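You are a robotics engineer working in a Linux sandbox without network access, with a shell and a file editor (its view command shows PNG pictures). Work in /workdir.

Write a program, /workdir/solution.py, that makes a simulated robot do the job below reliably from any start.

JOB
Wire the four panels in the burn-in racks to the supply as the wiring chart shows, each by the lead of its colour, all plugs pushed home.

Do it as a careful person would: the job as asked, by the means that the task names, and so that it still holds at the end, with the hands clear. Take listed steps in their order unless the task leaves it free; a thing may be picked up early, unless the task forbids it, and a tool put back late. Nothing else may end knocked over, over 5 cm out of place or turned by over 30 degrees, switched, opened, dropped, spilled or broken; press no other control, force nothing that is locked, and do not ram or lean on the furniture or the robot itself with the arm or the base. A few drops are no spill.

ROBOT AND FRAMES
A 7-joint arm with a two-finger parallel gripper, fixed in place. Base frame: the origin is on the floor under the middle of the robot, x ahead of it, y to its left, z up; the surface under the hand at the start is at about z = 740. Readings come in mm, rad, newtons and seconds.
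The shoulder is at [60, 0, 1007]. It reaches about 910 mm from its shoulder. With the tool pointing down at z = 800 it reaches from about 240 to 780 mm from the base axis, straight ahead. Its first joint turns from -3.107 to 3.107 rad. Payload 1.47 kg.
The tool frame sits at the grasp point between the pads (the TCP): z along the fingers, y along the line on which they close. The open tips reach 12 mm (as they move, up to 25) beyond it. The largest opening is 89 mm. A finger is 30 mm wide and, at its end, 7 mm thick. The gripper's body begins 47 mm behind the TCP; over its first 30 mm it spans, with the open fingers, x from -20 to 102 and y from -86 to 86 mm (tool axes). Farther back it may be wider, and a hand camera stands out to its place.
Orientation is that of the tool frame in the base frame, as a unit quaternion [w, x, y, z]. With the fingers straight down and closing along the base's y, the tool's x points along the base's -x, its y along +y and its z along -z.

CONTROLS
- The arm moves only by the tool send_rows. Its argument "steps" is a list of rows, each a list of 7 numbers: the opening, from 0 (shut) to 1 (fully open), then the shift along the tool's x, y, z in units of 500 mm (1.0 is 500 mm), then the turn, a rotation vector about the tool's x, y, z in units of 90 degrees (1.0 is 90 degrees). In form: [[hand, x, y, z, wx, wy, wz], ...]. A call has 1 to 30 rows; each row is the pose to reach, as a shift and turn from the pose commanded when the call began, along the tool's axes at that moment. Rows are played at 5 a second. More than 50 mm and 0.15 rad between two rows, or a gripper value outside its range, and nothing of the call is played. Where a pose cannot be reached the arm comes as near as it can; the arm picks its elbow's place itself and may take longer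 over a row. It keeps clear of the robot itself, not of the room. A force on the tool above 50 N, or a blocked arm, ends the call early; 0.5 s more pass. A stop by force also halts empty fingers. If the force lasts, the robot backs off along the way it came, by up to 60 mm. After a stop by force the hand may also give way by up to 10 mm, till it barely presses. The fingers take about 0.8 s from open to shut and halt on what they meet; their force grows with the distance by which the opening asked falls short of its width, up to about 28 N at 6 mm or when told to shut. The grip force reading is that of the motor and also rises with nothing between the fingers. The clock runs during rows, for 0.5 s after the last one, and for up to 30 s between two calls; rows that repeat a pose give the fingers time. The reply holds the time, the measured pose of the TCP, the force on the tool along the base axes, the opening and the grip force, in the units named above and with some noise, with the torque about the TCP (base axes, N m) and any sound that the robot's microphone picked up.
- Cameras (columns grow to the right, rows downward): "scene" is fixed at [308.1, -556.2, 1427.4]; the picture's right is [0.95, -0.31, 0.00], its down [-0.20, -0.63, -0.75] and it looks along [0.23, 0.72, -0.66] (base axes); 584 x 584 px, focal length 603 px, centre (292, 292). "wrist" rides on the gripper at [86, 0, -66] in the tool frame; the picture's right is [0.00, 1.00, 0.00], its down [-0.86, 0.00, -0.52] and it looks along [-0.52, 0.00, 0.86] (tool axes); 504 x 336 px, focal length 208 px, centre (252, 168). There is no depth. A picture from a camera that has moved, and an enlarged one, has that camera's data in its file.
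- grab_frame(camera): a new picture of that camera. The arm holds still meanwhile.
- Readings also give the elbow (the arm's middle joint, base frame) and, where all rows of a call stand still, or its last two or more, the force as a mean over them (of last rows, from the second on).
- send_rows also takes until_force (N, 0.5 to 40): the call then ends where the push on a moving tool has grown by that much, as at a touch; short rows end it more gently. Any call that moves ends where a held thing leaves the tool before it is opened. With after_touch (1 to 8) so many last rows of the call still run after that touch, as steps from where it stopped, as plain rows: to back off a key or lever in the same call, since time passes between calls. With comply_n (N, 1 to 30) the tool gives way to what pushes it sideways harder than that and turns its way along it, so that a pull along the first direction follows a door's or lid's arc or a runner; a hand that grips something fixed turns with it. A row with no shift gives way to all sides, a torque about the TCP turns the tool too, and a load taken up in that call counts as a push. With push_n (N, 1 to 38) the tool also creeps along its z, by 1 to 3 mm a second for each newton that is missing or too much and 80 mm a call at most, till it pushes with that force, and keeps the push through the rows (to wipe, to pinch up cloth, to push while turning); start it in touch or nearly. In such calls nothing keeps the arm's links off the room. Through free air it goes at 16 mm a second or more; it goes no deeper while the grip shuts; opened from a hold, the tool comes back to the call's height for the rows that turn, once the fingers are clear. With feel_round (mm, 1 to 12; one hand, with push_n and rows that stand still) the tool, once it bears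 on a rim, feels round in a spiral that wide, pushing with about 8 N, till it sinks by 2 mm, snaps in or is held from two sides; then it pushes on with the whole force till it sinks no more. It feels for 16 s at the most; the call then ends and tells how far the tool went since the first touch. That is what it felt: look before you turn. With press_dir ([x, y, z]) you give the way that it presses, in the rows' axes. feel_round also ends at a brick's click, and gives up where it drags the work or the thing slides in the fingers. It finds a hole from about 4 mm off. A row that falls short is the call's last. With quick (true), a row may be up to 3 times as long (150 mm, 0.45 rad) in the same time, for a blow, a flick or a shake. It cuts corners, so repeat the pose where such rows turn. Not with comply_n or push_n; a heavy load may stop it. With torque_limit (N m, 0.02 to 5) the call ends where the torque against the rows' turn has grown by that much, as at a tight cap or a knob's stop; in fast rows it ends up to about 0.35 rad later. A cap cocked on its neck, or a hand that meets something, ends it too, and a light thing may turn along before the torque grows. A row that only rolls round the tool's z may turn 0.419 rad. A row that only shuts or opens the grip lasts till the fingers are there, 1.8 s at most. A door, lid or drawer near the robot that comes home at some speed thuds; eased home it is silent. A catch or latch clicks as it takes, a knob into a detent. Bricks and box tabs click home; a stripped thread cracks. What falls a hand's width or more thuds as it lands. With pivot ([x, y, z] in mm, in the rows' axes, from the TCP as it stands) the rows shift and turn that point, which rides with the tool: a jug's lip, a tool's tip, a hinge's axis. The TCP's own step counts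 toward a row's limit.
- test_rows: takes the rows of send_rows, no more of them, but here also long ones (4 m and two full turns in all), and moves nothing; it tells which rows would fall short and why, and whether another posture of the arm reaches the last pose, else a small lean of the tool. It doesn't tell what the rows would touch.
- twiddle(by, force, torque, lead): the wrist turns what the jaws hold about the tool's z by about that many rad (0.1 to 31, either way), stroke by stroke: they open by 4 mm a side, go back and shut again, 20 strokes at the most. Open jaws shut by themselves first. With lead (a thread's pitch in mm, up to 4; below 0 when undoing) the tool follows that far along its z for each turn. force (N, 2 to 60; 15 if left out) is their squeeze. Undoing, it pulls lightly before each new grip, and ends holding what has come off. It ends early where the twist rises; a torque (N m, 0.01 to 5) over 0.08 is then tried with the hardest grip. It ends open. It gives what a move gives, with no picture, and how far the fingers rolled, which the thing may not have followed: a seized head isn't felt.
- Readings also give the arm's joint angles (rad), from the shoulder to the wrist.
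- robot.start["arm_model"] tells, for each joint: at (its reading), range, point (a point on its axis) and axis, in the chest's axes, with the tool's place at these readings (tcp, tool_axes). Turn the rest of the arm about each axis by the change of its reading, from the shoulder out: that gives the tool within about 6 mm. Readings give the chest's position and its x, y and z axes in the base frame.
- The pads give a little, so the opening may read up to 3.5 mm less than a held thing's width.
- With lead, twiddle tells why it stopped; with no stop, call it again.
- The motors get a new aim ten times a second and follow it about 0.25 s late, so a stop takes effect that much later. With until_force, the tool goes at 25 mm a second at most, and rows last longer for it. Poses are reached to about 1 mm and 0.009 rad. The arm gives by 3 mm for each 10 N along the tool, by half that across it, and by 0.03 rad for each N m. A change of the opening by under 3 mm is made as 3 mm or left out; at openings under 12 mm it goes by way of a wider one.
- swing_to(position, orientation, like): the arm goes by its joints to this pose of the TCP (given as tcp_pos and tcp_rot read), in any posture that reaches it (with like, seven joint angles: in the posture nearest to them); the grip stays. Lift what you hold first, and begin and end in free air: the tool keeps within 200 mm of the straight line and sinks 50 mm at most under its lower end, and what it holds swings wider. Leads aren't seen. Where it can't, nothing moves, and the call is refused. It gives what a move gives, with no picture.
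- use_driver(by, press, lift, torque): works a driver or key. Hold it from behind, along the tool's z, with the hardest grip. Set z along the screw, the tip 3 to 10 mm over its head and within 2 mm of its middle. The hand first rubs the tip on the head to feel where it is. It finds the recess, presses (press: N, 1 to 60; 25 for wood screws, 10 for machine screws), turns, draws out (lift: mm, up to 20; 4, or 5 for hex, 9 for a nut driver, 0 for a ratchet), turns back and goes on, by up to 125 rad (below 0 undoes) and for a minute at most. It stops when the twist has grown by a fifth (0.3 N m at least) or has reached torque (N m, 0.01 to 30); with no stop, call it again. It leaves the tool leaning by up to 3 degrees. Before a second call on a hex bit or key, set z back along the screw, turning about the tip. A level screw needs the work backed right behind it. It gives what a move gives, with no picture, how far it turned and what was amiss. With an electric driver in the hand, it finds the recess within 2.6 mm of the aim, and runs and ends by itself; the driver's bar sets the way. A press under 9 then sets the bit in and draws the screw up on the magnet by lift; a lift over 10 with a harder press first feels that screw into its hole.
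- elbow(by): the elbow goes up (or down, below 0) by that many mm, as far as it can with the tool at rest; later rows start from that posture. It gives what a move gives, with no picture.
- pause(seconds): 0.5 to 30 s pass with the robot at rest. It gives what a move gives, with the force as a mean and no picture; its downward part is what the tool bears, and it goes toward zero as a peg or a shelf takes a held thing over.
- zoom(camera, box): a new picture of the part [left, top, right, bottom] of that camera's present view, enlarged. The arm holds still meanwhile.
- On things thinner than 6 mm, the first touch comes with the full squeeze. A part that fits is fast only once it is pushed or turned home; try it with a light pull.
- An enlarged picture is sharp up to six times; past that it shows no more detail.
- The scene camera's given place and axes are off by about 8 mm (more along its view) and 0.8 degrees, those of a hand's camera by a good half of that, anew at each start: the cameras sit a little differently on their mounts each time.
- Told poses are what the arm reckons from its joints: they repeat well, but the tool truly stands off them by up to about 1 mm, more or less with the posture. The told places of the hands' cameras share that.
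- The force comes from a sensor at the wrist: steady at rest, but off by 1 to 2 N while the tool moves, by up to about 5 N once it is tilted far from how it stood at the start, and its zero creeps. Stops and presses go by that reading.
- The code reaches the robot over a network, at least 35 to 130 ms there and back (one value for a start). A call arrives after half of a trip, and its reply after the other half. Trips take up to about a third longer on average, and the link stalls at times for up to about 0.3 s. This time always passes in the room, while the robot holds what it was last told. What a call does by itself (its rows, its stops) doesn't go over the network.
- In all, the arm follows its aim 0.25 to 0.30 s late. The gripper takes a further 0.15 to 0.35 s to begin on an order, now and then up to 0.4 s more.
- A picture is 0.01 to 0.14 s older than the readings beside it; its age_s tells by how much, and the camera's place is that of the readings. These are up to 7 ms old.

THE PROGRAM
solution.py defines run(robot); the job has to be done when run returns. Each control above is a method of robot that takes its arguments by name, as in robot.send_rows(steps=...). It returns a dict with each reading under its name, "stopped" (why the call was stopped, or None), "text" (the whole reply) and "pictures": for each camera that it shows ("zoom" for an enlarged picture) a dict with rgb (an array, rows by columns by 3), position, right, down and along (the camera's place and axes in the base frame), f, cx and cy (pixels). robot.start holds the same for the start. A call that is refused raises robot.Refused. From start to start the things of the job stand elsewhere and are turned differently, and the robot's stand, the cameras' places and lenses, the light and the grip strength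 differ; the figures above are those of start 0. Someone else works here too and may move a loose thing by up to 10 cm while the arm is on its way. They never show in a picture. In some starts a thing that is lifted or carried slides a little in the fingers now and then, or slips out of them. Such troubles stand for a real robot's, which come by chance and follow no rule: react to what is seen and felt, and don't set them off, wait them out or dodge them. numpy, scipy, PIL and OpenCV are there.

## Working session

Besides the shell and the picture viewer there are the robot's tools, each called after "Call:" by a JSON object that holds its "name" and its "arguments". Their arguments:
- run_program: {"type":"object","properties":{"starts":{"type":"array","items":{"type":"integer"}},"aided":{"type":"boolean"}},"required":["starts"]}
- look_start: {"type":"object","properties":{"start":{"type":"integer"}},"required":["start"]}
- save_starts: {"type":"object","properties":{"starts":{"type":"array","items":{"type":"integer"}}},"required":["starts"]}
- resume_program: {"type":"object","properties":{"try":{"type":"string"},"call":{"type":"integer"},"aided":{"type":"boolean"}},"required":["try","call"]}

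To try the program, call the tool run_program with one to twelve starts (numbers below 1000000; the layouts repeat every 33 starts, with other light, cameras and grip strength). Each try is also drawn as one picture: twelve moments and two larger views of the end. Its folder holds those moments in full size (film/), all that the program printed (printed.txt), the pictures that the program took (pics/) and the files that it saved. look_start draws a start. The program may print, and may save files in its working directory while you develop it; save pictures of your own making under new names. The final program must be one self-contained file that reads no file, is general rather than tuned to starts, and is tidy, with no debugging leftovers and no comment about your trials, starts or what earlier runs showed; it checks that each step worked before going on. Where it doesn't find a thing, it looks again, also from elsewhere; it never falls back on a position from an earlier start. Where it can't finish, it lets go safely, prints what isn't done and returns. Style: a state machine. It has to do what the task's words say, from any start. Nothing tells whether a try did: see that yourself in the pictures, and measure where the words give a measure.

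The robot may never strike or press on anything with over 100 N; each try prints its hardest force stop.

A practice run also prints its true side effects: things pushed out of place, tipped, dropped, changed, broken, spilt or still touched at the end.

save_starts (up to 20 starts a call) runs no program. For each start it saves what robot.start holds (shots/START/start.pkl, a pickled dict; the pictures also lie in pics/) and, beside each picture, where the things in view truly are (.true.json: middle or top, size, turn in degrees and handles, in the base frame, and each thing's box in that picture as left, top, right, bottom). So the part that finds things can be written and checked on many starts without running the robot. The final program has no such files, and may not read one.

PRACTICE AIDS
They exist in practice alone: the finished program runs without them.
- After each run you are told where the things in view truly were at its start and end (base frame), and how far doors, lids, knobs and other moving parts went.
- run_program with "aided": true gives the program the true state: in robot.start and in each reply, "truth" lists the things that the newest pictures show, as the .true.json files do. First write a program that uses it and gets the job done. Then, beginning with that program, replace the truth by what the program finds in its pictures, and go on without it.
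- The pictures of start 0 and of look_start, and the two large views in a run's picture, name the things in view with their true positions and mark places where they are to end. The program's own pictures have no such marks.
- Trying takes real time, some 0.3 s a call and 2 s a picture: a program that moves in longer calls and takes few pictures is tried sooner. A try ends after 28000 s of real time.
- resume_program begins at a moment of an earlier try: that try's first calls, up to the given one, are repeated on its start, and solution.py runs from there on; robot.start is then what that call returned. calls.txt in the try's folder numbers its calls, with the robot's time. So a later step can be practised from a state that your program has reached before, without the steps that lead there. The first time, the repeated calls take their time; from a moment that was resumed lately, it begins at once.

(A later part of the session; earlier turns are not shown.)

View /workdir/v/a.png

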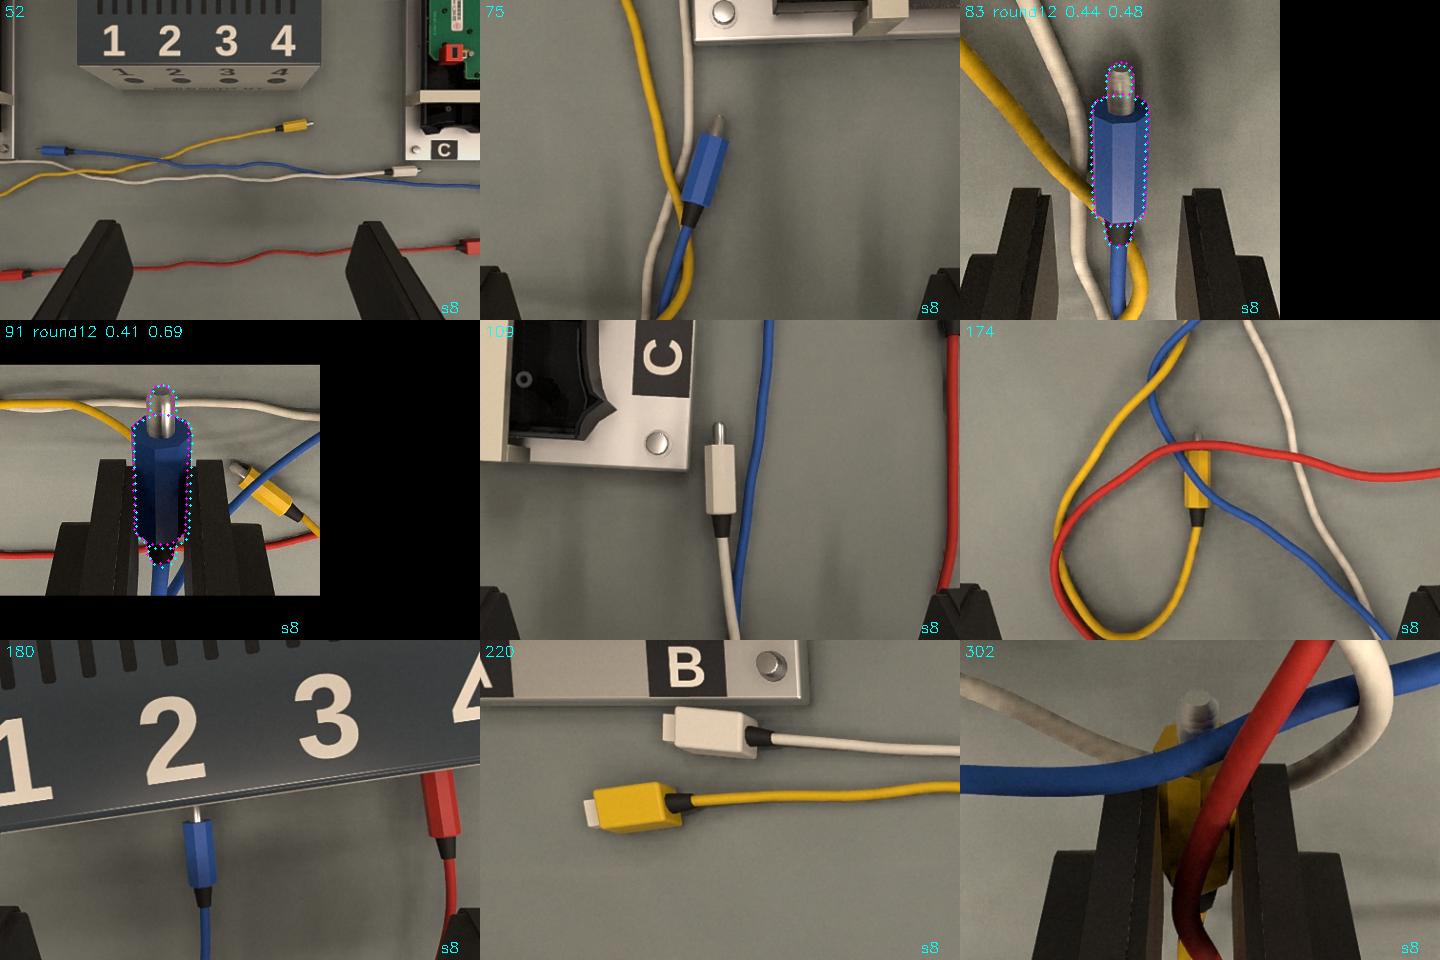

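```bash
cd /workdir && wc -l src/*.py && cat mk.sh && cat src/a_head.py src/h_job.py
```

```text
   92 src/a_head.py
   89 src/b_view.py
  158 src/c_fix.py
  249 src/d_plug.py
  155 src/e_model.py
  237 src/f_arm.py
  179 src/g_plan.py
  378 src/h_job.py
 1537 total
#!/bin/bash
# ./mk.sh dev | final
cd /workdir
python - "$@" <<'P'
import glob,sys,re
s='\n\n\n'.join(open(f).read().strip('\n') for f in sorted(glob.glob('src/*.py')))+'\n'
if sys.argv[1]=='dev':
    body=s[s.index('class Wiring'):]
    names=sorted(set(re.findall(r'(?:return|if .* else|state =) self\.(\w+)\b(?![.(\[])',body))&set(re.findall(r'def (\w+)\(self\):',body)))
    s+='STATES=%r\n'%names+open('dbg.py').read()
    if sys.argv[2:]: s+='\nRESUME=(%r,%s,%s)\n'%('/workdir/runs/'+sys.argv[2],sys.argv[3],sys.argv[4])
open('solution.py','w').write(s); compile(s,'solution.py','exec')
P
"""Wire the four burn-in panels to the supply as the wiring chart shows.

The hand camera finds the sockets (and, from them, its own place on the hand) and
reads the chart and the labels. Then each plug is picked up, measured in the fingers
and felt into its socket; at the end every plug is checked by sight.
Lengths are in mm and angles in degrees, but for the joints (rad).
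"""
import functools
import itertools
from dataclasses import dataclass, replace

import cv2
import numpy as np
from scipy import ndimage
from scipy.optimize import least_squares, linear_sum_assignment
from scipy.spatial.transform import Rotation

TABLE = 740.0
UP = np.array([0.0, 0.0, 1.0])
COLOURS = ("red", "yellow", "blue", "white")


class Trouble(Exception):
    """A step did not work out."""


# ---------------------------------------------------------------- geometry

def unit(v):
    return np.asarray(v, float) / np.linalg.norm(v)


def heading(yaw):
    return np.array([np.cos(np.radians(yaw)), np.sin(np.radians(yaw)), 0.0])


def yaw_of(v):
    return float(np.degrees(np.arctan2(v[1], v[0])))


def turn(axis, angle):
    return Rotation.from_rotvec(np.radians(angle) * np.asarray(axis, float)).as_matrix()


def rotvec(matrix):
    return Rotation.from_matrix(matrix).as_rotvec()


def frame(forward, top):
    """Axes (forward, left, top) as columns."""
    return np.stack([forward, np.cross(top, forward), top], axis=1)


def hand(yaw, tilt):
    """Tool axes with the camera's side toward yaw and the fingers leaning that way by tilt."""
    return turn(UP, yaw) @ turn([0, 1, 0], -tilt) @ np.diag([1.0, -1.0, -1.0])


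def grid(*ranges):
    return np.array(list(itertools.product(*ranges)), float)


def thinned(points, spacing):
    """One point for each cube of that size."""
    return points[np.unique(np.round(points / spacing), axis=0, return_index=True)[1]]


@dataclass
class Pose:
    at: np.ndarray
    axes: np.ndarray

    def __matmul__(self, other):
        return Pose(self.point(other.at), self.axes @ other.axes)

    def point(self, local):
        return self.at + np.asarray(local, float) @ self.axes.T

    def local(self, point):
        return (np.asarray(point, float) - self.at) @ self.axes

    def inverse(self):
        return Pose(-self.at @ self.axes, self.axes.T)

    def shifted(self, by):
        return Pose(self.at + by, self.axes)

    def toward(self, other, share):
        swing = Rotation.from_rotvec(share * rotvec(other.axes @ self.axes.T)).as_matrix()
        return Pose(self.at + share * (other.at - self.at), swing @ self.axes)


# ---------------------------------------------------------------- the job

MOST_SURVEYS, MOST_FAILURES, MOST_INSPECTIONS = 6, 14, 8
LOOK_DOWN = 31


class Wiring:
    """A state machine: each state is a method that returns the next one."""

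    def __init__(self, robot):
        self.robot, self.arm = robot, Arm(robot)
        self.supply, self.tasks, self.task = None, [], None
        self.plug = self.grasp_pose = self.held = self.bench = None
        self.surveys = self.inspections = self.troubles_holding = 0

    def run(self):
        state = self.survey
        while state:
            try:
                state = state()
            except (Trouble, self.robot.Refused) as trouble:
                print(f"{state.__name__}: {trouble}")
                state = self.recover

    # -- learning the station

    def survey(self):
        """Find the racks and the supply, read their labels and the chart, and list the tasks."""
        arm, nudge = self.arm, self.surveys
        self.surveys += 1
        arm.go_to_one_of([camera_on(np.array([560.0, 130.0 + 40 * (0, 1, -1)[nudge % 3], TABLE]), 460 + 15 * nudge, 0, 38)])
        racks = sorted(find_racks(arm.picture()), key=lambda rack: -rack[1])
        if len(racks) != 2:
            raise Trouble("the two racks are not in sight")
        supply = (racks[0] + racks[1]) / 2 + [-31, -9, 10]
        self.furnish([Pose(rack, np.eye(3)) for rack in racks], Pose(supply, np.eye(3)))
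        chart = read_chart(arm.look(supply + [215, 0, 80], 420 + 20 * nudge, 0, 68 + 12 * (nudge % 2), 1.5))
        sightings = []
        for numbers, place, far, yaw, tilt in (
                ([4, 5, 6, 7], supply, 230, 0, 48), ([0, 1], racks[0], 250, 70, 45), ([0, 1], racks[0], 240, -115, -20),
                ([4, 5, 6, 7], supply, 240, -140, -12), ([2, 3], racks[1], 250, -75, 45), ([2, 3], racks[1], 240, 110, -15),
                ([4, 5, 6, 7], supply, 240, 140, -12)):
            view = arm.look(place, far + 10 * nudge, yaw, tilt, 2, short=90 if yaw == 0 else 8 * nudge)
            uv = find_holes(view) if place is supply else find_slots(view, place)
            if uv is not None:
                sightings.append((view, numbers, uv))
        if chart is None or any(sum(numbers[0] == first for _, numbers, _ in sightings) < 2 for first in (0, 2, 4)):
            raise Trouble("the chart or some sockets could not be made out")
        places, miss = triangulate(arm.mount, sightings, np.repeat([SLOT_HEIGHT, HOLE_HEIGHT], 4))
        if miss > 0.6:
            raise Trouble("the pictures of the sockets disagree")
        self.list_tasks(chart, places, [view for view, _, _ in sightings])
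        return self.choose

    def furnish(self, racks, supply):
        self.arm.room = Room()
        for rack in racks:
            self.arm.room.add_rack(rack.shifted((TABLE - rack.at[2]) * UP))
        self.arm.room.add_supply(supply.shifted((TABLE - supply.at[2]) * UP))
        self.supply = supply

    def list_tasks(self, chart, places, views):
        groups = [places[:2], places[2:4], places[4:]]
        *racks, supply = [Pose(group.mean(axis=0), turn(UP, yaw_of(group[0] - group[-1]) - 90)) for group in groups]
        self.furnish(racks, supply)
        slots = [Pose(places[k], racks[k // 2].axes @ turn([0, 1, 0], 90) @ turn([1, 0, 0], 90)) for k in range(4)]
        holes = [Pose(place, supply.axes) for place in places[4:]]
        panels = assign([np.max([label_scores(view, place + rack.axes @ [-98, -15, -32], -18 * rack.axes[:, 1],
                                              14 * rack.axes[:, 0], "ABCD") for view in views], axis=0)
                         for place, rack in zip(places, np.repeat(racks, 2))], "ABCD")
        channels = assign([np.max([label_scores(view, hole.at + 28 * UP, -16 * hole.axes[:, 1], 14 * UP, "1234", True)
                                   for view in views], axis=0) for hole in holes], "1234")
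        if not panels or not channels:
            raise Trouble("the labels could not be read")
        print("chart:", ", ".join(" ".join(row) for row in chart))
        rounds, flats = [], {}
        for panel, colour, channel in chart:
            near = Task(f"{colour} lead to channel {channel}", colour, "round", holes[channels.index(channel)])
            far = Task(f"{colour} lead to panel {panel}", colour, "flat", slots[panels.index(panel)], other_end=near)
            near.other_end = flats[panels.index(panel)] = far
            rounds.append(near)
        flats[1].after, flats[2].after = flats[0], flats[3]
        rounds.sort(key=lambda task: -np.linalg.norm(task.socket.at - task.other_end.socket.at))
        self.tasks = rounds + [flats[k] for k in (0, 1, 3, 2)]

    # -- finding a plug

    def choose(self):
        """The supply's ends first; in each rack the outer panel first, as the hand leans over the inner one."""
        waiting = [task for task in self.tasks if not task.done and task.failures < MOST_FAILURES]
        if not waiting or self.arm.heard("pop"):
            return self.inspect if self.inspections < MOST_INSPECTIONS else self.finish
        waiting = [task for task in waiting if task.kind == waiting[0].kind and task.after not in waiting]
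        self.task = min(waiting, key=lambda task: task.put_off)
        return self.locate if self.task.seen else self.search

    def overviews(self):
        """Pictures of the bench from above, beginning where the plug was last known to be."""
        arm, middle, known = self.arm, self.supply.at[1], self.task.last_place
        spots = [(500, middle + side) for side in (0, 230, -230)]
        spots += [(x, middle + side) for x, sides in ((620, (-160, 160)), (480, (-420, 420))) for side in sides]
        if known is not None:
            spots.insert(0, (np.clip(known[0], 470, 560), known[1]))
        for x, y in spots:
            spot = np.array([x, y + 12 * (self.task.failures % 3), TABLE])
            if self.task.within_reach(spot, 200):
                arm.go_to_one_of(camera_on(spot - [90, 0, 0], far, 0, tilt) for far in (400, 350) for tilt in (25, 10, 40, -5))
                yield arm.picture(spot, 1.6)

    def search(self):
        """Look over the bench, noting every plug that is still to be wired; failing that, note where the lead ends."""
        task, lead = self.task, np.zeros((0, 3))
        for view in self.overviews():
            for colour in COLOURS:
                self.note_plugs(view, [end for end in self.tasks if end.colour == colour and not end.done])
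            if task.seen:
                return self.locate
            finder = PlugFinder(view, task.colour)
            places = finder.patches(self.arm.room, LEAD_THICKNESS / 2, 0.8, 3.5)
            lead = np.concatenate([lead, [place for place in places if task.within_reach(place)] or lead[:0]])
        if task.last_place is None:
            if len(lead) < 20:
                raise Trouble(f"the {task.colour} lead is not in sight")
            start = lead.mean(axis=0) if task.other_end.last_place is None else task.other_end.last_place
            task.last_place = lead[np.argsort(np.linalg.norm(lead - start, axis=1))[-5]]
        return self.tow

    def note_plugs(self, view, ends):
        if all(task.seen for task in ends):
            return
        for pose in PlugFinder(view, ends[0].colour).plugs(self.arm.room):
            known = [task.seen.at for task in ends if task.seen] + [place for task in ends for place in task.false_places]
            if ends[0].within_reach(pose.at) and all(np.linalg.norm(place - pose.at) > 15 for place in known):
                plug = identify([PlugFinder(self.arm.picture(pose.at, 5), ends[0].colour)], pose, [task.kind for task in ends])
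                for task in ends:
                    if plug.sure and task.kind == plug.shape.kind and not task.seen:
                        task.seen = plug.pose

    def locate(self):
        """Measure the plug from straight above and from the side, and plan the grip."""
        arm, task = self.arm, self.task
        rough, task.seen = task.seen, None
        yaw = yaw_of(rough.axes[:, 0])
        arm.go_to_one_of(camera_on(rough.at, far, yaw + more, LOOK_DOWN + lean)
                         for lean in (0, 20) for more in (0, 90, -90, 180) for far in (190, 230))
        above = PlugFinder(arm.picture(rough.at, 2.5), task.colour)
        found = min(above.plugs(arm.room), key=lambda pose: np.linalg.norm(pose.at - rough.at), default=None)
        if found is None:
            task.false_places = (rough.at, *task.false_places[:2])
            return self.search
        arm.go_to_one_of(arm.aim.shifted(side * found.axes[:, 1] + rise * UP) for rise in (0, 40) for side in (90, -90, 60, -60))
        finders = [above, PlugFinder(arm.picture(found.at, 4), task.colour)]
        self.plug = plug = identify(finders, found, [end.kind for end in (task, task.other_end) if not end.done])
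        if not plug.sure:
            task.false_places = (found.at, *task.false_places[:2])
            raise Trouble("what lies there does not look like a plug")
        if plug.shape.kind != task.kind:
            task.other_end.seen = plug.pose
            raise Trouble("the plug there is the lead's other end")
        task.seen, task.last_place = plug.pose, plug.pose.at
        self.bench = PlugFinder(arm.picture(), task.colour)
        task.plan = usable(arm, insertions(arm, task, plug.shape), plug.pose)
        anyhow = grips_from_above(arm, plug.pose, plug.shape.opening, grid([0, -8, 8], [0, -3.5, 3.5]))
        grip = unrolled(plug.pose) @ task.plan.grip if task.plan else next(anyhow, None)
        if grip is None or covered(finders, plug) or task.failures % 4 == 3:
            return self.tow
        self.grasp_pose = grip.shifted(LEAD_THICKNESS * crowded(above, plug) * UP)
        return self.grasp

    def tow(self):
        """Pinch the lead near a plug that the hand cannot get at, and draw the plug out onto the open bench."""
        arm, task = self.arm, self.task
        plug, task.last_place, task.seen, task.false_places = task.last_place, None, None, ()
        inward = np.sign(self.supply.at[1] - plug[1])
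        spot = np.array([np.clip(plug[0] - 40, 440, self.supply.at[0] - 70), plug[1], TABLE])
        spot[1] += inward * (60 + 50 * min(len(task.bad_pinches), 2))
        views = []
        for shift in ([0, 0, 0], [-100, 0, 0], [0, 100 * inward, 0]):
            arm.go_to_one_of(camera_on(spot + shift - [back, 0, 0], far, 0, tilt)
                             for back in (0, 40) for far in (320, 370) for tilt in (LOOK_DOWN, 45, 15))
            views.append(arm.picture(spot, 1.4))
        grip = plan_pinch(arm, views, task.colour, plug, task.bad_pinches)
        task.bad_pinches = (plug if grip is None else grip.at, *task.bad_pinches[:3])
        if grip is None:
            raise Trouble("no free piece of the lead is in sight")
        path, place = plan_tow(arm, task, grip, plug, PlugFinder(views[1], task.colour).cluttered)
        arm.grip(PINCH_OPENING)
        arm.travel(grip.shifted(45 * UP))
        arm.descend(grip)
        arm.grip(0)
        if arm.width < 0.8:
            raise Trouble("the fingers missed the lead")
        if any(arm.touch(pose, 4, 15) for pose in path[1:]):
            raise Trouble("the lead does not come freely")
        task.failures, task.last_place, task.bad_pinches = task.failures + 1, place, ()
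        arm.grip(24)
        arm.slip_out(way_out(arm, arm.aim, 70))
        return self.search

    # -- wiring it

    def grasp(self):
        arm, plug, grasp = self.arm, self.plug, self.grasp_pose
        arm.grip(plug.shape.opening)
        arm.travel(grasp.shifted(40 * UP))
        arm.move(grasp.shifted(14 * UP))
        again = fit_plug([PlugFinder(arm.picture(plug.pose.at, 3), self.task.colour)], plug.shape, plug.pose, [2, 2, 0, 0, 0, 4])
        if again.contrast < 0.24 or np.linalg.norm(again.pose.at - plug.pose.at) > 2.5:
            raise Trouble("the plug has moved")
        arm.descend(grasp)
        arm.grip(0)
        if not 10.5 < arm.width < 20.5:
            raise Trouble(f"the fingers closed to {arm.width} mm")
        self.held, self.troubles_holding = between_pads(arm.pose.inverse() @ plug.pose), 0
        arm.move(arm.aim.shifted(40 * UP), 10)
        if self.task.plan is None or abs(arm.width - plug.shape.width) > 0.9:
            self.task.failures += 1
            return self.lay_down
        self.check_held()
        return self.carry

    def lay_down(self):
        """Put the held plug back on the bench, on a spot where it can be taken well."""
        arm, task = self.arm, self.task
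        spot, path = plan_lay_down(arm, task, self.plug.pose, self.grasp_pose, self.bench.cluttered)
        arm.travel(path[0], self.load())
        for pose in path[1:]:
            arm.move(pose, 15)
        arm.touch(path[-1].shifted(-13.5 * UP))
        arm.grip(30)
        self.held, task.seen, task.last_place = None, spot, spot.at
        arm.move(arm.aim.shifted(45 * UP))
        return self.choose

    def load(self):
        return self.held.point(np.concatenate([self.plug.shape.tip, self.plug.shape.body]))

    def check_held(self):
        """See that the plug sits between the fingers as it was taken; tells how far it is to the side."""
        arm, shape = self.arm, self.plug.shape
        expected = arm.pose @ self.held
        view = arm.picture(expected.at, 4)
        plug = fit_plug([PlugFinder(view, self.task.colour)], shape, expected, [3, 0.5, 3, 0, 6, 1])
        if plug.contrast < 0.25 or abs(arm.width - shape.width) > 1.5:
            raise Trouble("the plug is not seen in the fingers")
        if np.linalg.norm(np.cross(plug.pose.at - expected.at, unit(expected.at - view.eye.at))) > 3.8:
            raise Trouble("the plug has slid in the fingers")
        return expected.local(plug.pose.at)[1]

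    def tool_for(self, plug_pose):
        return plug_pose @ self.held.inverse()

    def carry(self):
        """Bring the plug before its socket, coming in along the fingers so that no lead is swept up."""
        arm, seat = self.arm, self.task.plan.seat
        ready = self.tool_for(seat.shifted(-(self.plug.shape.tip_length + 8) * seat.axes[:, 0]))
        way_in = way_out(arm, ready, 100)[::-1] + [ready]
        arm.travel(way_in[0], self.load())
        aside = self.check_held()
        if arm.play(way_in[1:], until_force=7)["stopped"]:
            raise Trouble("something is in the way to the socket")
        if self.task.kind == "flat":
            aside -= block_offset(arm.picture(seat.at, 4), seat.shifted((HALF_LENGTH + 2.5) * seat.axes[:, 0]))
        self.held = self.held.shifted(0.7 * np.clip(aside, -2.5, 2.5) * self.held.axes[:, 1])
        return self.insert

    def insert(self):
        """Push the plug home till it snaps; where it misses its socket, feel for that first."""
        arm, shape, seat = self.arm, self.plug.shape, self.task.plan.seat
        home, way = self.tool_for(seat), seat.axes[:, 0]
        arm.unloaded = arm.force
        arm.heard("snap")
        arm.press(home, way, 25)
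        if arm.heard("snap"):
            return self.release
        if (home.at - arm.pose.at) @ way > 0:
            tip = self.held.point([HALF_LENGTH + shape.tip_length, 0, 0])
            arm.play([arm.aim] * 3, push_n=12, feel_round=4, press_dir=(arm.aim.axes.T @ way).tolist(), pivot=tip.tolist())
            found = arm.pose.shifted(((home.at - arm.pose.at) @ way) * way)
            arm.relax()
            if np.linalg.norm(found.at - home.at) < 4.5:
                arm.press(found, way, 30)
        if arm.heard("snap"):
            return self.release
        raise Trouble(f"the plug did not snap in; it stayed {(home.at - arm.pose.at) @ way:.1f} mm short")

    def release(self):
        arm, task = self.arm, self.task
        arm.grip(task.plan.shape.opening)
        self.held = None
        task.done, task.seen, task.last_place = True, None, task.socket.at
        for other in self.tasks:
            other.put_off = False
        arm.aim = arm.pose
        path = way_out(arm, arm.aim, 90 if task.kind == "round" else 130)
        arm.room.add_plug(task, task.socket, (task.other_end if task.kind == "flat" else task).socket.point([-80, 0, 0]))
        arm.slip_out(path)
        return self.choose

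    # -- checking, and ending

    def inspect(self):
        """Check by sight that every wired plug is still home."""
        self.inspections += 1
        for task in (task for task in self.tasks if task.done):
            out = self.sticks_out(task)
            if out is None or out > 4:
                print(f"inspect: the {task.name} has come out")
                task.done = False
                del self.arm.room.plugs[task]
        waiting = any(not task.done and task.failures < MOST_FAILURES for task in self.tasks)
        return self.choose if waiting else self.finish

    def sticks_out(self, task):
        """How far the plug stands out of its socket; None if it is not seen there."""
        seat = task.seats(task.shape)[0]
        for turned in (0, 35, -35):
            if task.kind == "round":
                view = self.arm.look(seat.at, 210, turned, 38, 4)
            else:
                view = self.arm.look(seat.at, 190, yaw_of(seat.at) + turned, 60, 4, short=70)
            finder = PlugFinder(view, task.colour)
            plug = max((fit_plug([finder], replace(task.shape, tip=task.shape.body), seat.shifted(-out * seat.axes[:, 0]),
                                 [2, 0.4, 0.4, 3, 1.5, 1.5]) for out in (0, 4, 8)), key=lambda plug: plug.contrast)
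            if plug.contrast > (0.27 if finder.shows(plug.pose) else 0.39):
                return -seat.local(plug.pose.at)[0]
        return None

    def recover(self):
        """Free the hand, and go on with what can be done."""
        arm, task = self.arm, self.task
        if task is None:
            return self.survey if self.surveys < MOST_SURVEYS else self.finish
        task.failures += 1
        task.put_off = True
        if task.failures > 2 * MOST_FAILURES:
            return self.finish
        if self.held is not None:
            place = arm.pose.point(self.held.at)
            task.seen, task.last_place = None, place * [1, 1, 0] + TABLE * UP
            self.troubles_holding += 1
            if arm.width > 10 and self.troubles_holding < 3:
                if np.linalg.norm(place - task.socket.at) > 35 or arm.draw_out(-task.socket.axes[:, 0], 30):
                    return self.lay_down
        self.held = None
        if arm.opening < FULL_OPENING:
            arm.grip(max(arm.opening, 28))
            arm.back_off()
        return self.choose

    def finish(self):
        for task in self.tasks:
            if not task.done:
                print("not done:", task.name)
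        return None


def between_pads(pose):
    """A plug's pose in the tool's frame, once the pads have lined it up."""
    forward = unit(pose.axes[:, 0] * [1, 0, 1])
    across = np.array([0, np.sign(pose.axes[1, 1]), 0])
    return Pose(pose.at * [1, 0, 1], frame(forward, np.cross(forward, across)))


def crowded(finder, plug):
    """Whether another lead lies so close beside the plug that the fingers would take it too."""
    near = plug.shape.width / 2 + np.arange(1.5, 7)
    return finder.cluttered(level(plug.pose).point(grid(np.arange(-24, 12), np.r_[near, -near], [-3]))).sum() > 8


def covered(finders, plug):
    """Whether another lead lies across the plug."""
    top = plug.pose.point(grid(np.arange(-20, 12), [-2, 0, 2], [plug.shape.half_height + 1]))
    return all(finder.cluttered(top).sum() > 5 for finder in finders)


def run(robot):
    Wiring(robot).run()
```

```bash
cd /workdir && cat src/f_arm.py src/g_plan.py
```

```text
# ---------------------------------------------------------------- moving and looking

def camera_on(point, distance, yaw, tilt):
    """The tool's pose that has the hand camera look at the point from that far."""
    axes = hand(yaw, tilt)
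    return Pose(point - axes @ CAMERA_ON_HAND.point([0, 0, distance]), axes)


def line(start, goal, step):
    angle = np.linalg.norm(rotvec(goal.axes @ start.axes.T))
    count = int(max(1, np.ceil(np.linalg.norm(goal.at - start.at) / step), np.ceil(angle / 0.12)))
    return [start.toward(goal, k / count) for k in range(1, count + 1)]


class Arm:
    """Moves the hand clear of the room, and takes its pictures."""

    def __init__(self, robot):
        self.robot, self.chain, self.room, self.mount = robot, Chain(robot.start), Room(), Mount()
        self.sounds = []
        self.note(robot.start)
        self.aim, self.opening, self.unloaded = self.pose, FULL_OPENING, self.force

    def note(self, reply):
        self.pose = Pose(np.array(reply["tcp_pos"], float), Rotation.from_quat(np.roll(reply["tcp_rot"], -1)).as_matrix())
        self.joints, self.width = np.array(reply["joint angles"]), reply["gripper_width"]
        self.force = np.array(reply["wrist_force"], float)
        self.sounds += [str(reply["heard"])] if reply.get("heard") else []
        return reply

    def heard(self, sound):
        """Whether that sound was picked up since it was last asked for."""
        before, self.sounds = self.sounds, [heard for heard in self.sounds if sound not in heard]
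        return before != self.sounds

    def play(self, poses, **options):
        """One call through these poses; `aim` follows the pose that the robot was last told."""
        rows = [[self.opening / FULL_OPENING, *self.aim.local(pose.at) / 500,
                 *rotvec(self.aim.axes.T @ pose.axes) / (np.pi / 2)] for pose in poses]
        reply = self.note(self.robot.send_rows(steps=np.array(rows).tolist(), **options))
        self.aim = self.pose if reply["stopped"] or "push_n" in options else poses[-1]
        return reply

    def arrived(self, goal):
        return np.linalg.norm(self.pose.at - goal.at) < 2 and np.linalg.norm(rotvec(self.pose.axes.T @ goal.axes)) < 0.025

    def move(self, goal, step=20):
        """Go a short, straight way to a pose in free air."""
        for _ in range(3):
            stopped = self.play(line(self.aim, goal, step))["stopped"]
            if stopped:
                raise Trouble(f"a move ended early: {stopped}")
            if self.arrived(goal):
                return
            self.aim = self.pose
        raise Trouble("the hand does not get to its goal")

    def touch(self, goal, force=4, step=3):
        """Go slowly toward the goal; tells whether something was met on the way."""
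        start = self.aim
        met = self.play(line(start, goal, step), until_force=force)["stopped"]
        if met:
            way = unit(goal.at - start.at)
            self.aim = Pose(start.at + way * ((self.pose.at - start.at) @ way), start.axes)
        return bool(met)

    def descend(self, goal):
        """Lower the fingers to the goal, or onto a lead that lies under them there."""
        if self.touch(goal.shifted(6 * UP)):
            raise Trouble("something is under the fingers")
        self.play(line(self.aim, goal, 3))
        if self.pose.at[2] > goal.at[2] + 1.5:
            self.play([goal.shifted((self.pose.at[2] - goal.at[2] - 0.5) * UP)])

    def grip(self, opening):
        self.opening = opening
        self.play([self.aim] * 3)

    def hops(self, goal, last, level):
        """Postures that rise to the level, take the wrist straight across and come down.

        Each comes with whether the way to it leads across.
        """
        start, end = (pose.shifted(max(level - pose.at[2], 0) * UP) for pose in (self.aim, goal))
        across = end.point(WRIST) - start.point(WRIST)
        count = int(np.ceil(max(np.linalg.norm(across) / 200, np.abs(last - self.joints).max() / 1.2, 1)))
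        rises, sinks = level > self.aim.at[2] + 1, level > goal.at[2] + 1
        stops = [(start, self.joints, False)] if rises else []
        for share in np.arange(1, count) / count:
            joints = self.joints + share * (last - self.joints)
            axes = self.chain.forward(joints)[0].axes
            stops.append((Pose(start.point(WRIST) + share * across - axes @ WRIST, axes), joints, True))
        stops += [(end, last, True)] if sinks else []
        return [(self.chain.solve_near(pose, joints)[0], way) for pose, joints, way in stops] + [(last, not sinks)]

    def route(self, goal, load):
        """The lowest hops to the goal that keep the hand and its load clear of the room, or None.

        Where it can, the hand gets in among the leads and out again only upright.
        """
        last = self.chain.solve(goal)
        if last is None:
            raise Trouble("the pose is out of reach")
        points = np.concatenate([hand_points(self.opening), load])
        least = min(12, *(self.room.headroom(self.chain.forward(joints)[0], points) - 3 for joints in (self.joints, last)))
        for leads, rise in itertools.product((self.room.leads, []), [-1000, *range(0, 200, 25)]):
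            hops, across = zip(*self.hops(goal, last, max(self.aim.at[2], goal.at[2]) + rise))
            if all(self.room.headroom(self.chain.forward(joints)[0], points, leads if sweeps else []) >= least
                   for a, b, sweeps in zip([self.joints, *hops], hops, across) for joints in np.linspace(a, b, 10)[1:]):
                return hops
        return None

    def swing(self, pose, joints):
        """Go by the joints, or straight where the robot finds no way for that."""
        turned = np.roll(Rotation.from_matrix(pose.axes).as_quat(), 1)
        try:
            reply = self.note(self.robot.swing_to(position=pose.at.tolist(), orientation=turned.tolist(), like=joints.tolist()))
            self.aim = self.pose if reply["stopped"] else pose
        except self.robot.Refused:
            reply = self.play(line(self.aim, pose, 40))
            self.aim = self.pose
        if reply["stopped"]:
            raise Trouble(f"a move ended early: {reply['stopped']}")

    def travel(self, goal, load=np.zeros((0, 3))):
        """Go to a pose in free air, with these points of a load."""
        hops = self.route(goal, load)
        if hops is None:
            self.back_off()
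            hops = self.route(goal, load)
        if hops is None:
            raise Trouble("there is no free way")
        for joints in hops[:-1]:
            self.swing(self.chain.forward(joints)[0], joints)
        self.swing(goal, hops[-1])
        if not self.arrived(goal):
            self.aim = self.pose
            self.move(goal)

    def back_off(self):
        """Rise, and come toward the middle of the arm's reach, as far as nothing is in the way."""
        out = unit(self.aim.at * [1, 1, 0])
        inward = np.clip(480 - self.aim.at @ out, -60, 60) * out
        for shift in (30 * UP, 40 * UP + inward):
            self.touch(self.aim.shifted(shift), 12, 10)
        self.aim = self.pose

    def press(self, target, way, most):
        """Steer the tool along the line through the target, then push straight on till a snap or that force.

        The arm gives sideways under a push, so each step also takes away the side force.
        """
        for _ in range(25):
            force, miss = self.force - self.unloaded, target.at - self.pose.at
            push = -force @ way
            if any("snap" in sound for sound in self.sounds) or push > most or miss @ way < -4:
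                break
            if push < 3.5 and miss @ way > 3:
                step = 2 * way + 0.7 * (miss - (miss @ way) * way)
            else:
                step = 3.5 * way + 0.35 * (force + push * way)
            self.play([self.aim.shifted(step)])
        self.relax()

    def relax(self):
        """Give way till the tool bears no load, and so stands where it is told to."""
        self.play([Pose(self.pose.at, self.aim.axes)])
        for _ in range(4):
            if np.linalg.norm(self.force - self.unloaded) < 4:
                break
            self.play([self.aim.shifted(0.5 * (self.force - self.unloaded))])
        self.aim = Pose(self.pose.at, self.aim.axes)

    def draw_out(self, way, length):
        """Pull straight along the way till the tool has come that far; tells whether it has."""
        start, freed = self.pose.at, False
        for _ in range(25):
            force = self.force - self.unloaded
            pull, freed = -force @ way, (self.pose.at - start) @ way > length
            if freed or pull > 30:
                break
            self.play([self.aim.shifted(5 * way + 0.35 * (force + pull * way))])
        self.relax()
        return freed

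    def slip_out(self, path):
        """Follow the path gently; where a lead holds the hand back, give way and shake it off."""
        for _ in range(5):
            if not self.play(path[:30], until_force=3.5)["stopped"]:
                return
            reached = int(np.argmin([np.linalg.norm(pose.at - self.pose.at) for pose in path]))
            path = path[max(reached - 2, 0):]
            self.play([path[0].shifted(side * path[0].axes[:, 1]) for side in (0, 5, -5, 5, -5, 0)])
        raise Trouble("a lead holds the hand back")

    def can_follow(self, path, opening):
        """Whether the hand can go straight from pose to pose, clear of the room."""
        joints = self.chain.solve(path[0])
        if joints is None:
            return False
        for pose in (pose for start, goal in zip(path, path[1:]) for pose in line(start, goal, 30)):
            joints, reached = self.chain.solve_near(pose, joints)
            if not reached or self.room.clearance(pose, opening) < 3:
                return False
        return True

    def free(self, pose):
        """Whether the open hand can stand there."""
        return self.room.headroom(pose, hand_points(FULL_OPENING), self.room.leads) > 10 and self.chain.solve(pose) is not None

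    def go_to_one_of(self, poses):
        """Take the open hand to the first of the poses that is free, or to one higher up."""
        poses = list(poses)
        pose = next(filter(self.free, (pose.shifted(rise * UP) for rise in (0, 40, 80, 120) for pose in poses)), None)
        if pose is None:
            raise Trouble("no place to look from can be reached")
        self.travel(pose)
        if self.opening < FULL_OPENING:
            self.grip(FULL_OPENING)

    def picture(self, point=None, zoom=1.0):
        """A picture of the hand camera, enlarged round the point."""
        if point is None:
            return View(self.robot.grab_frame(camera="wrist")["pictures"]["wrist"], self.mount)
        lens = self.robot.start["pictures"]["wrist"]
        whole = np.array(lens["rgb"].shape[1::-1])
        size = np.round(whole / zoom)
        local = (self.pose @ CAMERA_ON_HAND @ self.mount.error).local(point)
        corner = np.round(np.clip(whole / 2 + lens["f"] * local[:2] / local[2] - size / 2, 0, whole - size))
        box = np.r_[corner, corner + size].astype(int).tolist()
        return View(self.robot.zoom(camera="wrist", box=box)["pictures"]["zoom"], self.mount)

    def look(self, point, distance, yaw, tilt, zoom, short=0.0):
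        """A picture of the point, with the camera aimed that far short of it."""
        self.go_to_one_of(camera_on(point - short * heading(yaw), distance + more, yaw, tilt + lean)
                          for lean in (0, -10, 10) for more in (0, 30, 60))
        return self.picture(point, zoom)
# ---------------------------------------------------------------- planning a grip

TIP_GAP = 0.8
LEAD_LENGTH = 540.0
PINCH_OPENING = 16.0


@dataclass(eq=False)
class Task:
    """One plug and its socket; the socket's x points into it."""
    name: str
    colour: str
    kind: str
    socket: Pose
    after: "Task" = None
    other_end: "Task" = None
    seen: Pose = None
    last_place: np.ndarray = None
    false_places: tuple = ()
    bad_pinches: tuple = ()
    plan: "Plan" = None
    done: bool = False
    failures: int = 0
    put_off: bool = False

    @property
    def shape(self):
        return ROUND if self.kind == "round" else FLAT

    def within_reach(self, place, more=0.0):
        """Whether the plug can be there, or that near, with the lead's other end in its socket."""
        other = self.other_end
        return not other.done or np.linalg.norm(place - other.socket.at) < LEAD_LENGTH + more

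    def seats(self, shape):
        """The poses of the plug when it is home."""
        rolls = {ROUND: [0], FLAT: [0, 180], FLAT_ON_EDGE: [90, 270]}[shape]
        return [self.socket @ Pose(np.array([-HALF_LENGTH, 0, 0]), turn([1, 0, 0], roll)) for roll in rolls]


@dataclass
class Plan:
    """How a plug is put home: the tool's pose in the plug's frame, and the plug's pose in its socket."""
    shape: Shape
    grip: Pose
    seat: Pose


def level(pose):
    return Pose(pose.at, turn(UP, yaw_of(pose.axes[:, 0])))


def unrolled(pose):
    """The pose with its y level, and its nose no higher than its tail."""
    return level(pose) @ Pose(np.zeros(3), turn([0, 1, 0], max(np.degrees(np.arcsin(-pose.axes[2, 0])), 0)))


def grip_on(shape, tilt):
    """The tool's pose in the frame of a lying plug: fingertips just off the bench, and short of the socket."""
    sin, cos = np.sin(np.radians(tilt)), np.cos(np.radians(tilt))
    back = 8.0 if tilt == 0 else 21 * sin - 12 * cos + (4 + 9.8 * cos) / sin - 12.0
    return Pose(np.array([-back, 0, 12 * sin + 21 * cos + 4 + TIP_GAP - shape.half_height]), hand(0, tilt))


def fits(arm, pose, opening, room):
    """Whether the hand has that much room there, and the arm an easy posture there and above."""
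    if arm.room.clearance(pose, opening) < room:
        return False
    postures = [arm.chain.solve(pose.shifted(rise * UP)) for rise in (0, 40)]
    return (all(joints is not None and strain(joints) < 1.1 for joints in postures)
            and np.abs(postures[0] - postures[1]).max() < 1.0)


def backward(by):
    return Pose(np.array([0.0, 0.0, -by]), np.eye(3))


def skewed(seat, angle):
    """The seat, turned a little about its own axis so that the hand comes nearer to the robot."""
    return seat @ Pose(np.zeros(3), turn([1, 0, 0], -angle * np.sign(seat.axes[1, 2])))


def insertions(arm, task, shape):
    """The plans by which the hand can put the plug home and leave along its fingers, the best first."""
    tilts = (0,) if shape is ROUND else (55, 60, 50, 65, 45, 40, 35, 30)
    seats = sorted(task.seats(shape), key=lambda seat: seat.axes[:, 2] @ seat.at)
    for skew in (0, 1.5, 3):
        found = [Plan(shape, grip_on(shape, tilt), skewed(seat, skew)) for seat in seats for tilt in tilts]
        found = [plan for plan in found if fits(arm, plan.seat @ plan.grip, shape.opening, 1.0)
                 and all(arm.room.clearance(plan.seat @ plan.grip @ backward(by), shape.opening) > 1.0 for by in (40, 80))]
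        if found:
            return found
    return []


def usable(arm, plans, pose, room=3.0):
    """The first of the plans whose grip fits on a plug that lies there, or None."""
    return next((plan for plan in plans if fits(arm, unrolled(pose) @ plan.grip, plan.shape.opening, room)), None)


def grips_from_above(arm, pose, opening, shifts=((0, 0),)):
    """The tool's poses that fit on a thing there, fingers upright and past it or just off the bench."""
    tips = Pose(np.array([*pose.at[:2], max(pose.at[2] - 14, TABLE + TIP_GAP)]), level(pose).axes)
    grips = (tips @ Pose(np.array([*shift, 25]), hand(yaw, 0)) for shift in shifts for yaw in (0, 180))
    return (grip for grip in grips if fits(arm, grip, opening, 3.0))


def spot_cost(arm, spot, cluttered):
    """How badly a plug would lie there: on other leads, or near the fixtures."""
    footprint = spot.point(grid(np.arange(-36, 31, 3), np.arange(-24, 25, 3), [-3]))
    return 3 * cluttered(footprint).sum() + 4 * max(60 - arm.room.distance(spot.at, arm.room.plates), 0)


def plan_pinch(arm, views, colour, plug, shunned):
    """The tool's pose that takes a lead by itself, near its plug but not at the shunned places; or None."""
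    leads = {each: lead_points([PlugFinder(view, each) for view in views], arm.room, each == colour) for each in COLOURS}
    pinches = [pinch for pinch in find_pinches(leads.pop(colour), np.concatenate(list(leads.values())))
               if all(np.linalg.norm((pinch.at - place)[:2]) > 35 for place in (plug, *shunned))]
    pinches.sort(key=lambda pinch: np.linalg.norm(pinch.at - plug))
    return next((grip for pinch in pinches for grip in grips_from_above(arm, pinch, PINCH_OPENING)
                 if arm.room.distance(grip.point(hand_points(PINCH_OPENING)), arm.room.plates).min() > 3), None)


def plan_tow(arm, task, grip, plug, cluttered):
    """The tool's poses that lift a pinched lead and draw its plug, now about at `plug`, onto the open bench.

    Also gives the place where the plug will come to lie.
    """
    length, other = np.linalg.norm((plug - grip.at)[:2]), task.other_end
    anchor = other.socket.at if other.done else grip.at
    tether = max(LEAD_LENGTH - 1.2 * length - 110, np.linalg.norm(grip.at - anchor) + 5)
    ends = grid(np.arange(340, 541, 20), grip.at[1] + np.arange(-240, 241, 20), [TABLE + 28])
    ends = ends[(np.linalg.norm(ends - anchor, axis=1) < tether) & (np.linalg.norm(ends - plug, axis=1) > length + 50)]
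    spots = [Pose(end + length * unit(plug - end), turn(UP, yaw_of(plug - end))) for end in ends]
    spots = [Pose(spot.at * [1, 1, 0] + (TABLE + AXIS_HEIGHT) * UP, spot.axes) for spot in spots]
    costs = [np.linalg.norm(end - grip.at) / 3 + max(spot.at[0] - 520, 0) + spot_cost(arm, spot, cluttered)
             for end, spot in zip(ends, spots)]
    lifts = [plug + (length + 40) * (np.cos(angle) * unit((grip.at - plug) * [1, 1, 0]) + np.sin(angle) * UP)
             for angle in np.radians([55, 40, 25])]
    lifts = [lift + 25 * UP for lift in lifts if not other.done or np.linalg.norm(lift - anchor) < tether]
    for k, lift in itertools.product(np.argsort(costs)[:40], lifts + [grip.at + 60 * UP]):
        over = lift + 0.6 * (ends[k] - lift) * [1, 1, 0.3]
        path = [Pose(at, grip.axes) for at in (grip.at, grip.at + 30 * UP, lift, over, ends[k])]
        if arm.can_follow(path, PINCH_OPENING):
            return path, spots[k].at
    raise Trouble("there is no good place to draw the plug to")


def plan_lay_down(arm, task, plug, grasp, cluttered):
    """The tool's poses that draw a held plug straight away from its lead's other end, onto a good spot.

    That takes the kinks out of the lead, which would tip the plug. `grasp` took it as it lay at `plug`.
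    """
    other = task.other_end
    root = other.socket.point([-80, 0, 0]) if other.done else plug.point([-330, 0, 0])
    lying = Pose(plug.at * [1, 1, 0] + (TABLE + AXIS_HEIGHT) * UP, level(plug).axes)
    grip, plans = lying.inverse() @ grasp, insertions(arm, task, task.shape)
    spots = [Pose(at, turn(UP, yaw_of(at - root) + more)) for more in (0, 25, -25)
             for at in grid(np.arange(380, 581, 20), root[1] + np.arange(-380, 381, 20), [lying.at[2]])
             if 200 < np.linalg.norm(at - root) < LEAD_LENGTH - 170]
    costs = [abs(np.linalg.norm(spot.at - root) - 340) / 2 + np.linalg.norm(spot.at - plug.at) / 4
             + np.linalg.norm(spot.at - task.socket.at) / 4 + abs(spot.local(root)[1]) / 3
             + spot_cost(arm, spot, cluttered) + 30 * (np.linalg.norm(spot.at - plug.at) < 15) for spot in spots]
    for spot in (spots[k] for k in np.argsort(costs)[:150]):
        down, back = spot @ grip, -spot.axes[:, 0]
        path = [down.shifted(130 * back + 45 * UP), down.shifted(90 * back + 22 * UP), down.shifted(14 * UP)]
        if fits(arm, down, 30, 6) and usable(arm, plans, spot, 8) and arm.can_follow(path, 20):
            return spot, path
    return lying, [grasp.shifted(40 * UP), grasp.shifted(14 * UP)]


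def way_out(arm, start, length):
    """The tool's poses back along the fingers, so that leads slide off them; upward where the room is in the way."""
    path = [start]
    for _ in range(length // 5):
        least = min(4, arm.room.clearance(path[-1], arm.opening))
        steps = [path[-1].shifted(5 * unit(steep * UP - start.axes[:, 2])) for steep in (0, 0.5, 1.5, 5, 100)]
        path.append(next((pose for pose in steps if arm.room.clearance(pose, arm.opening) >= least), steps[-1]))
    return path[1:]
```

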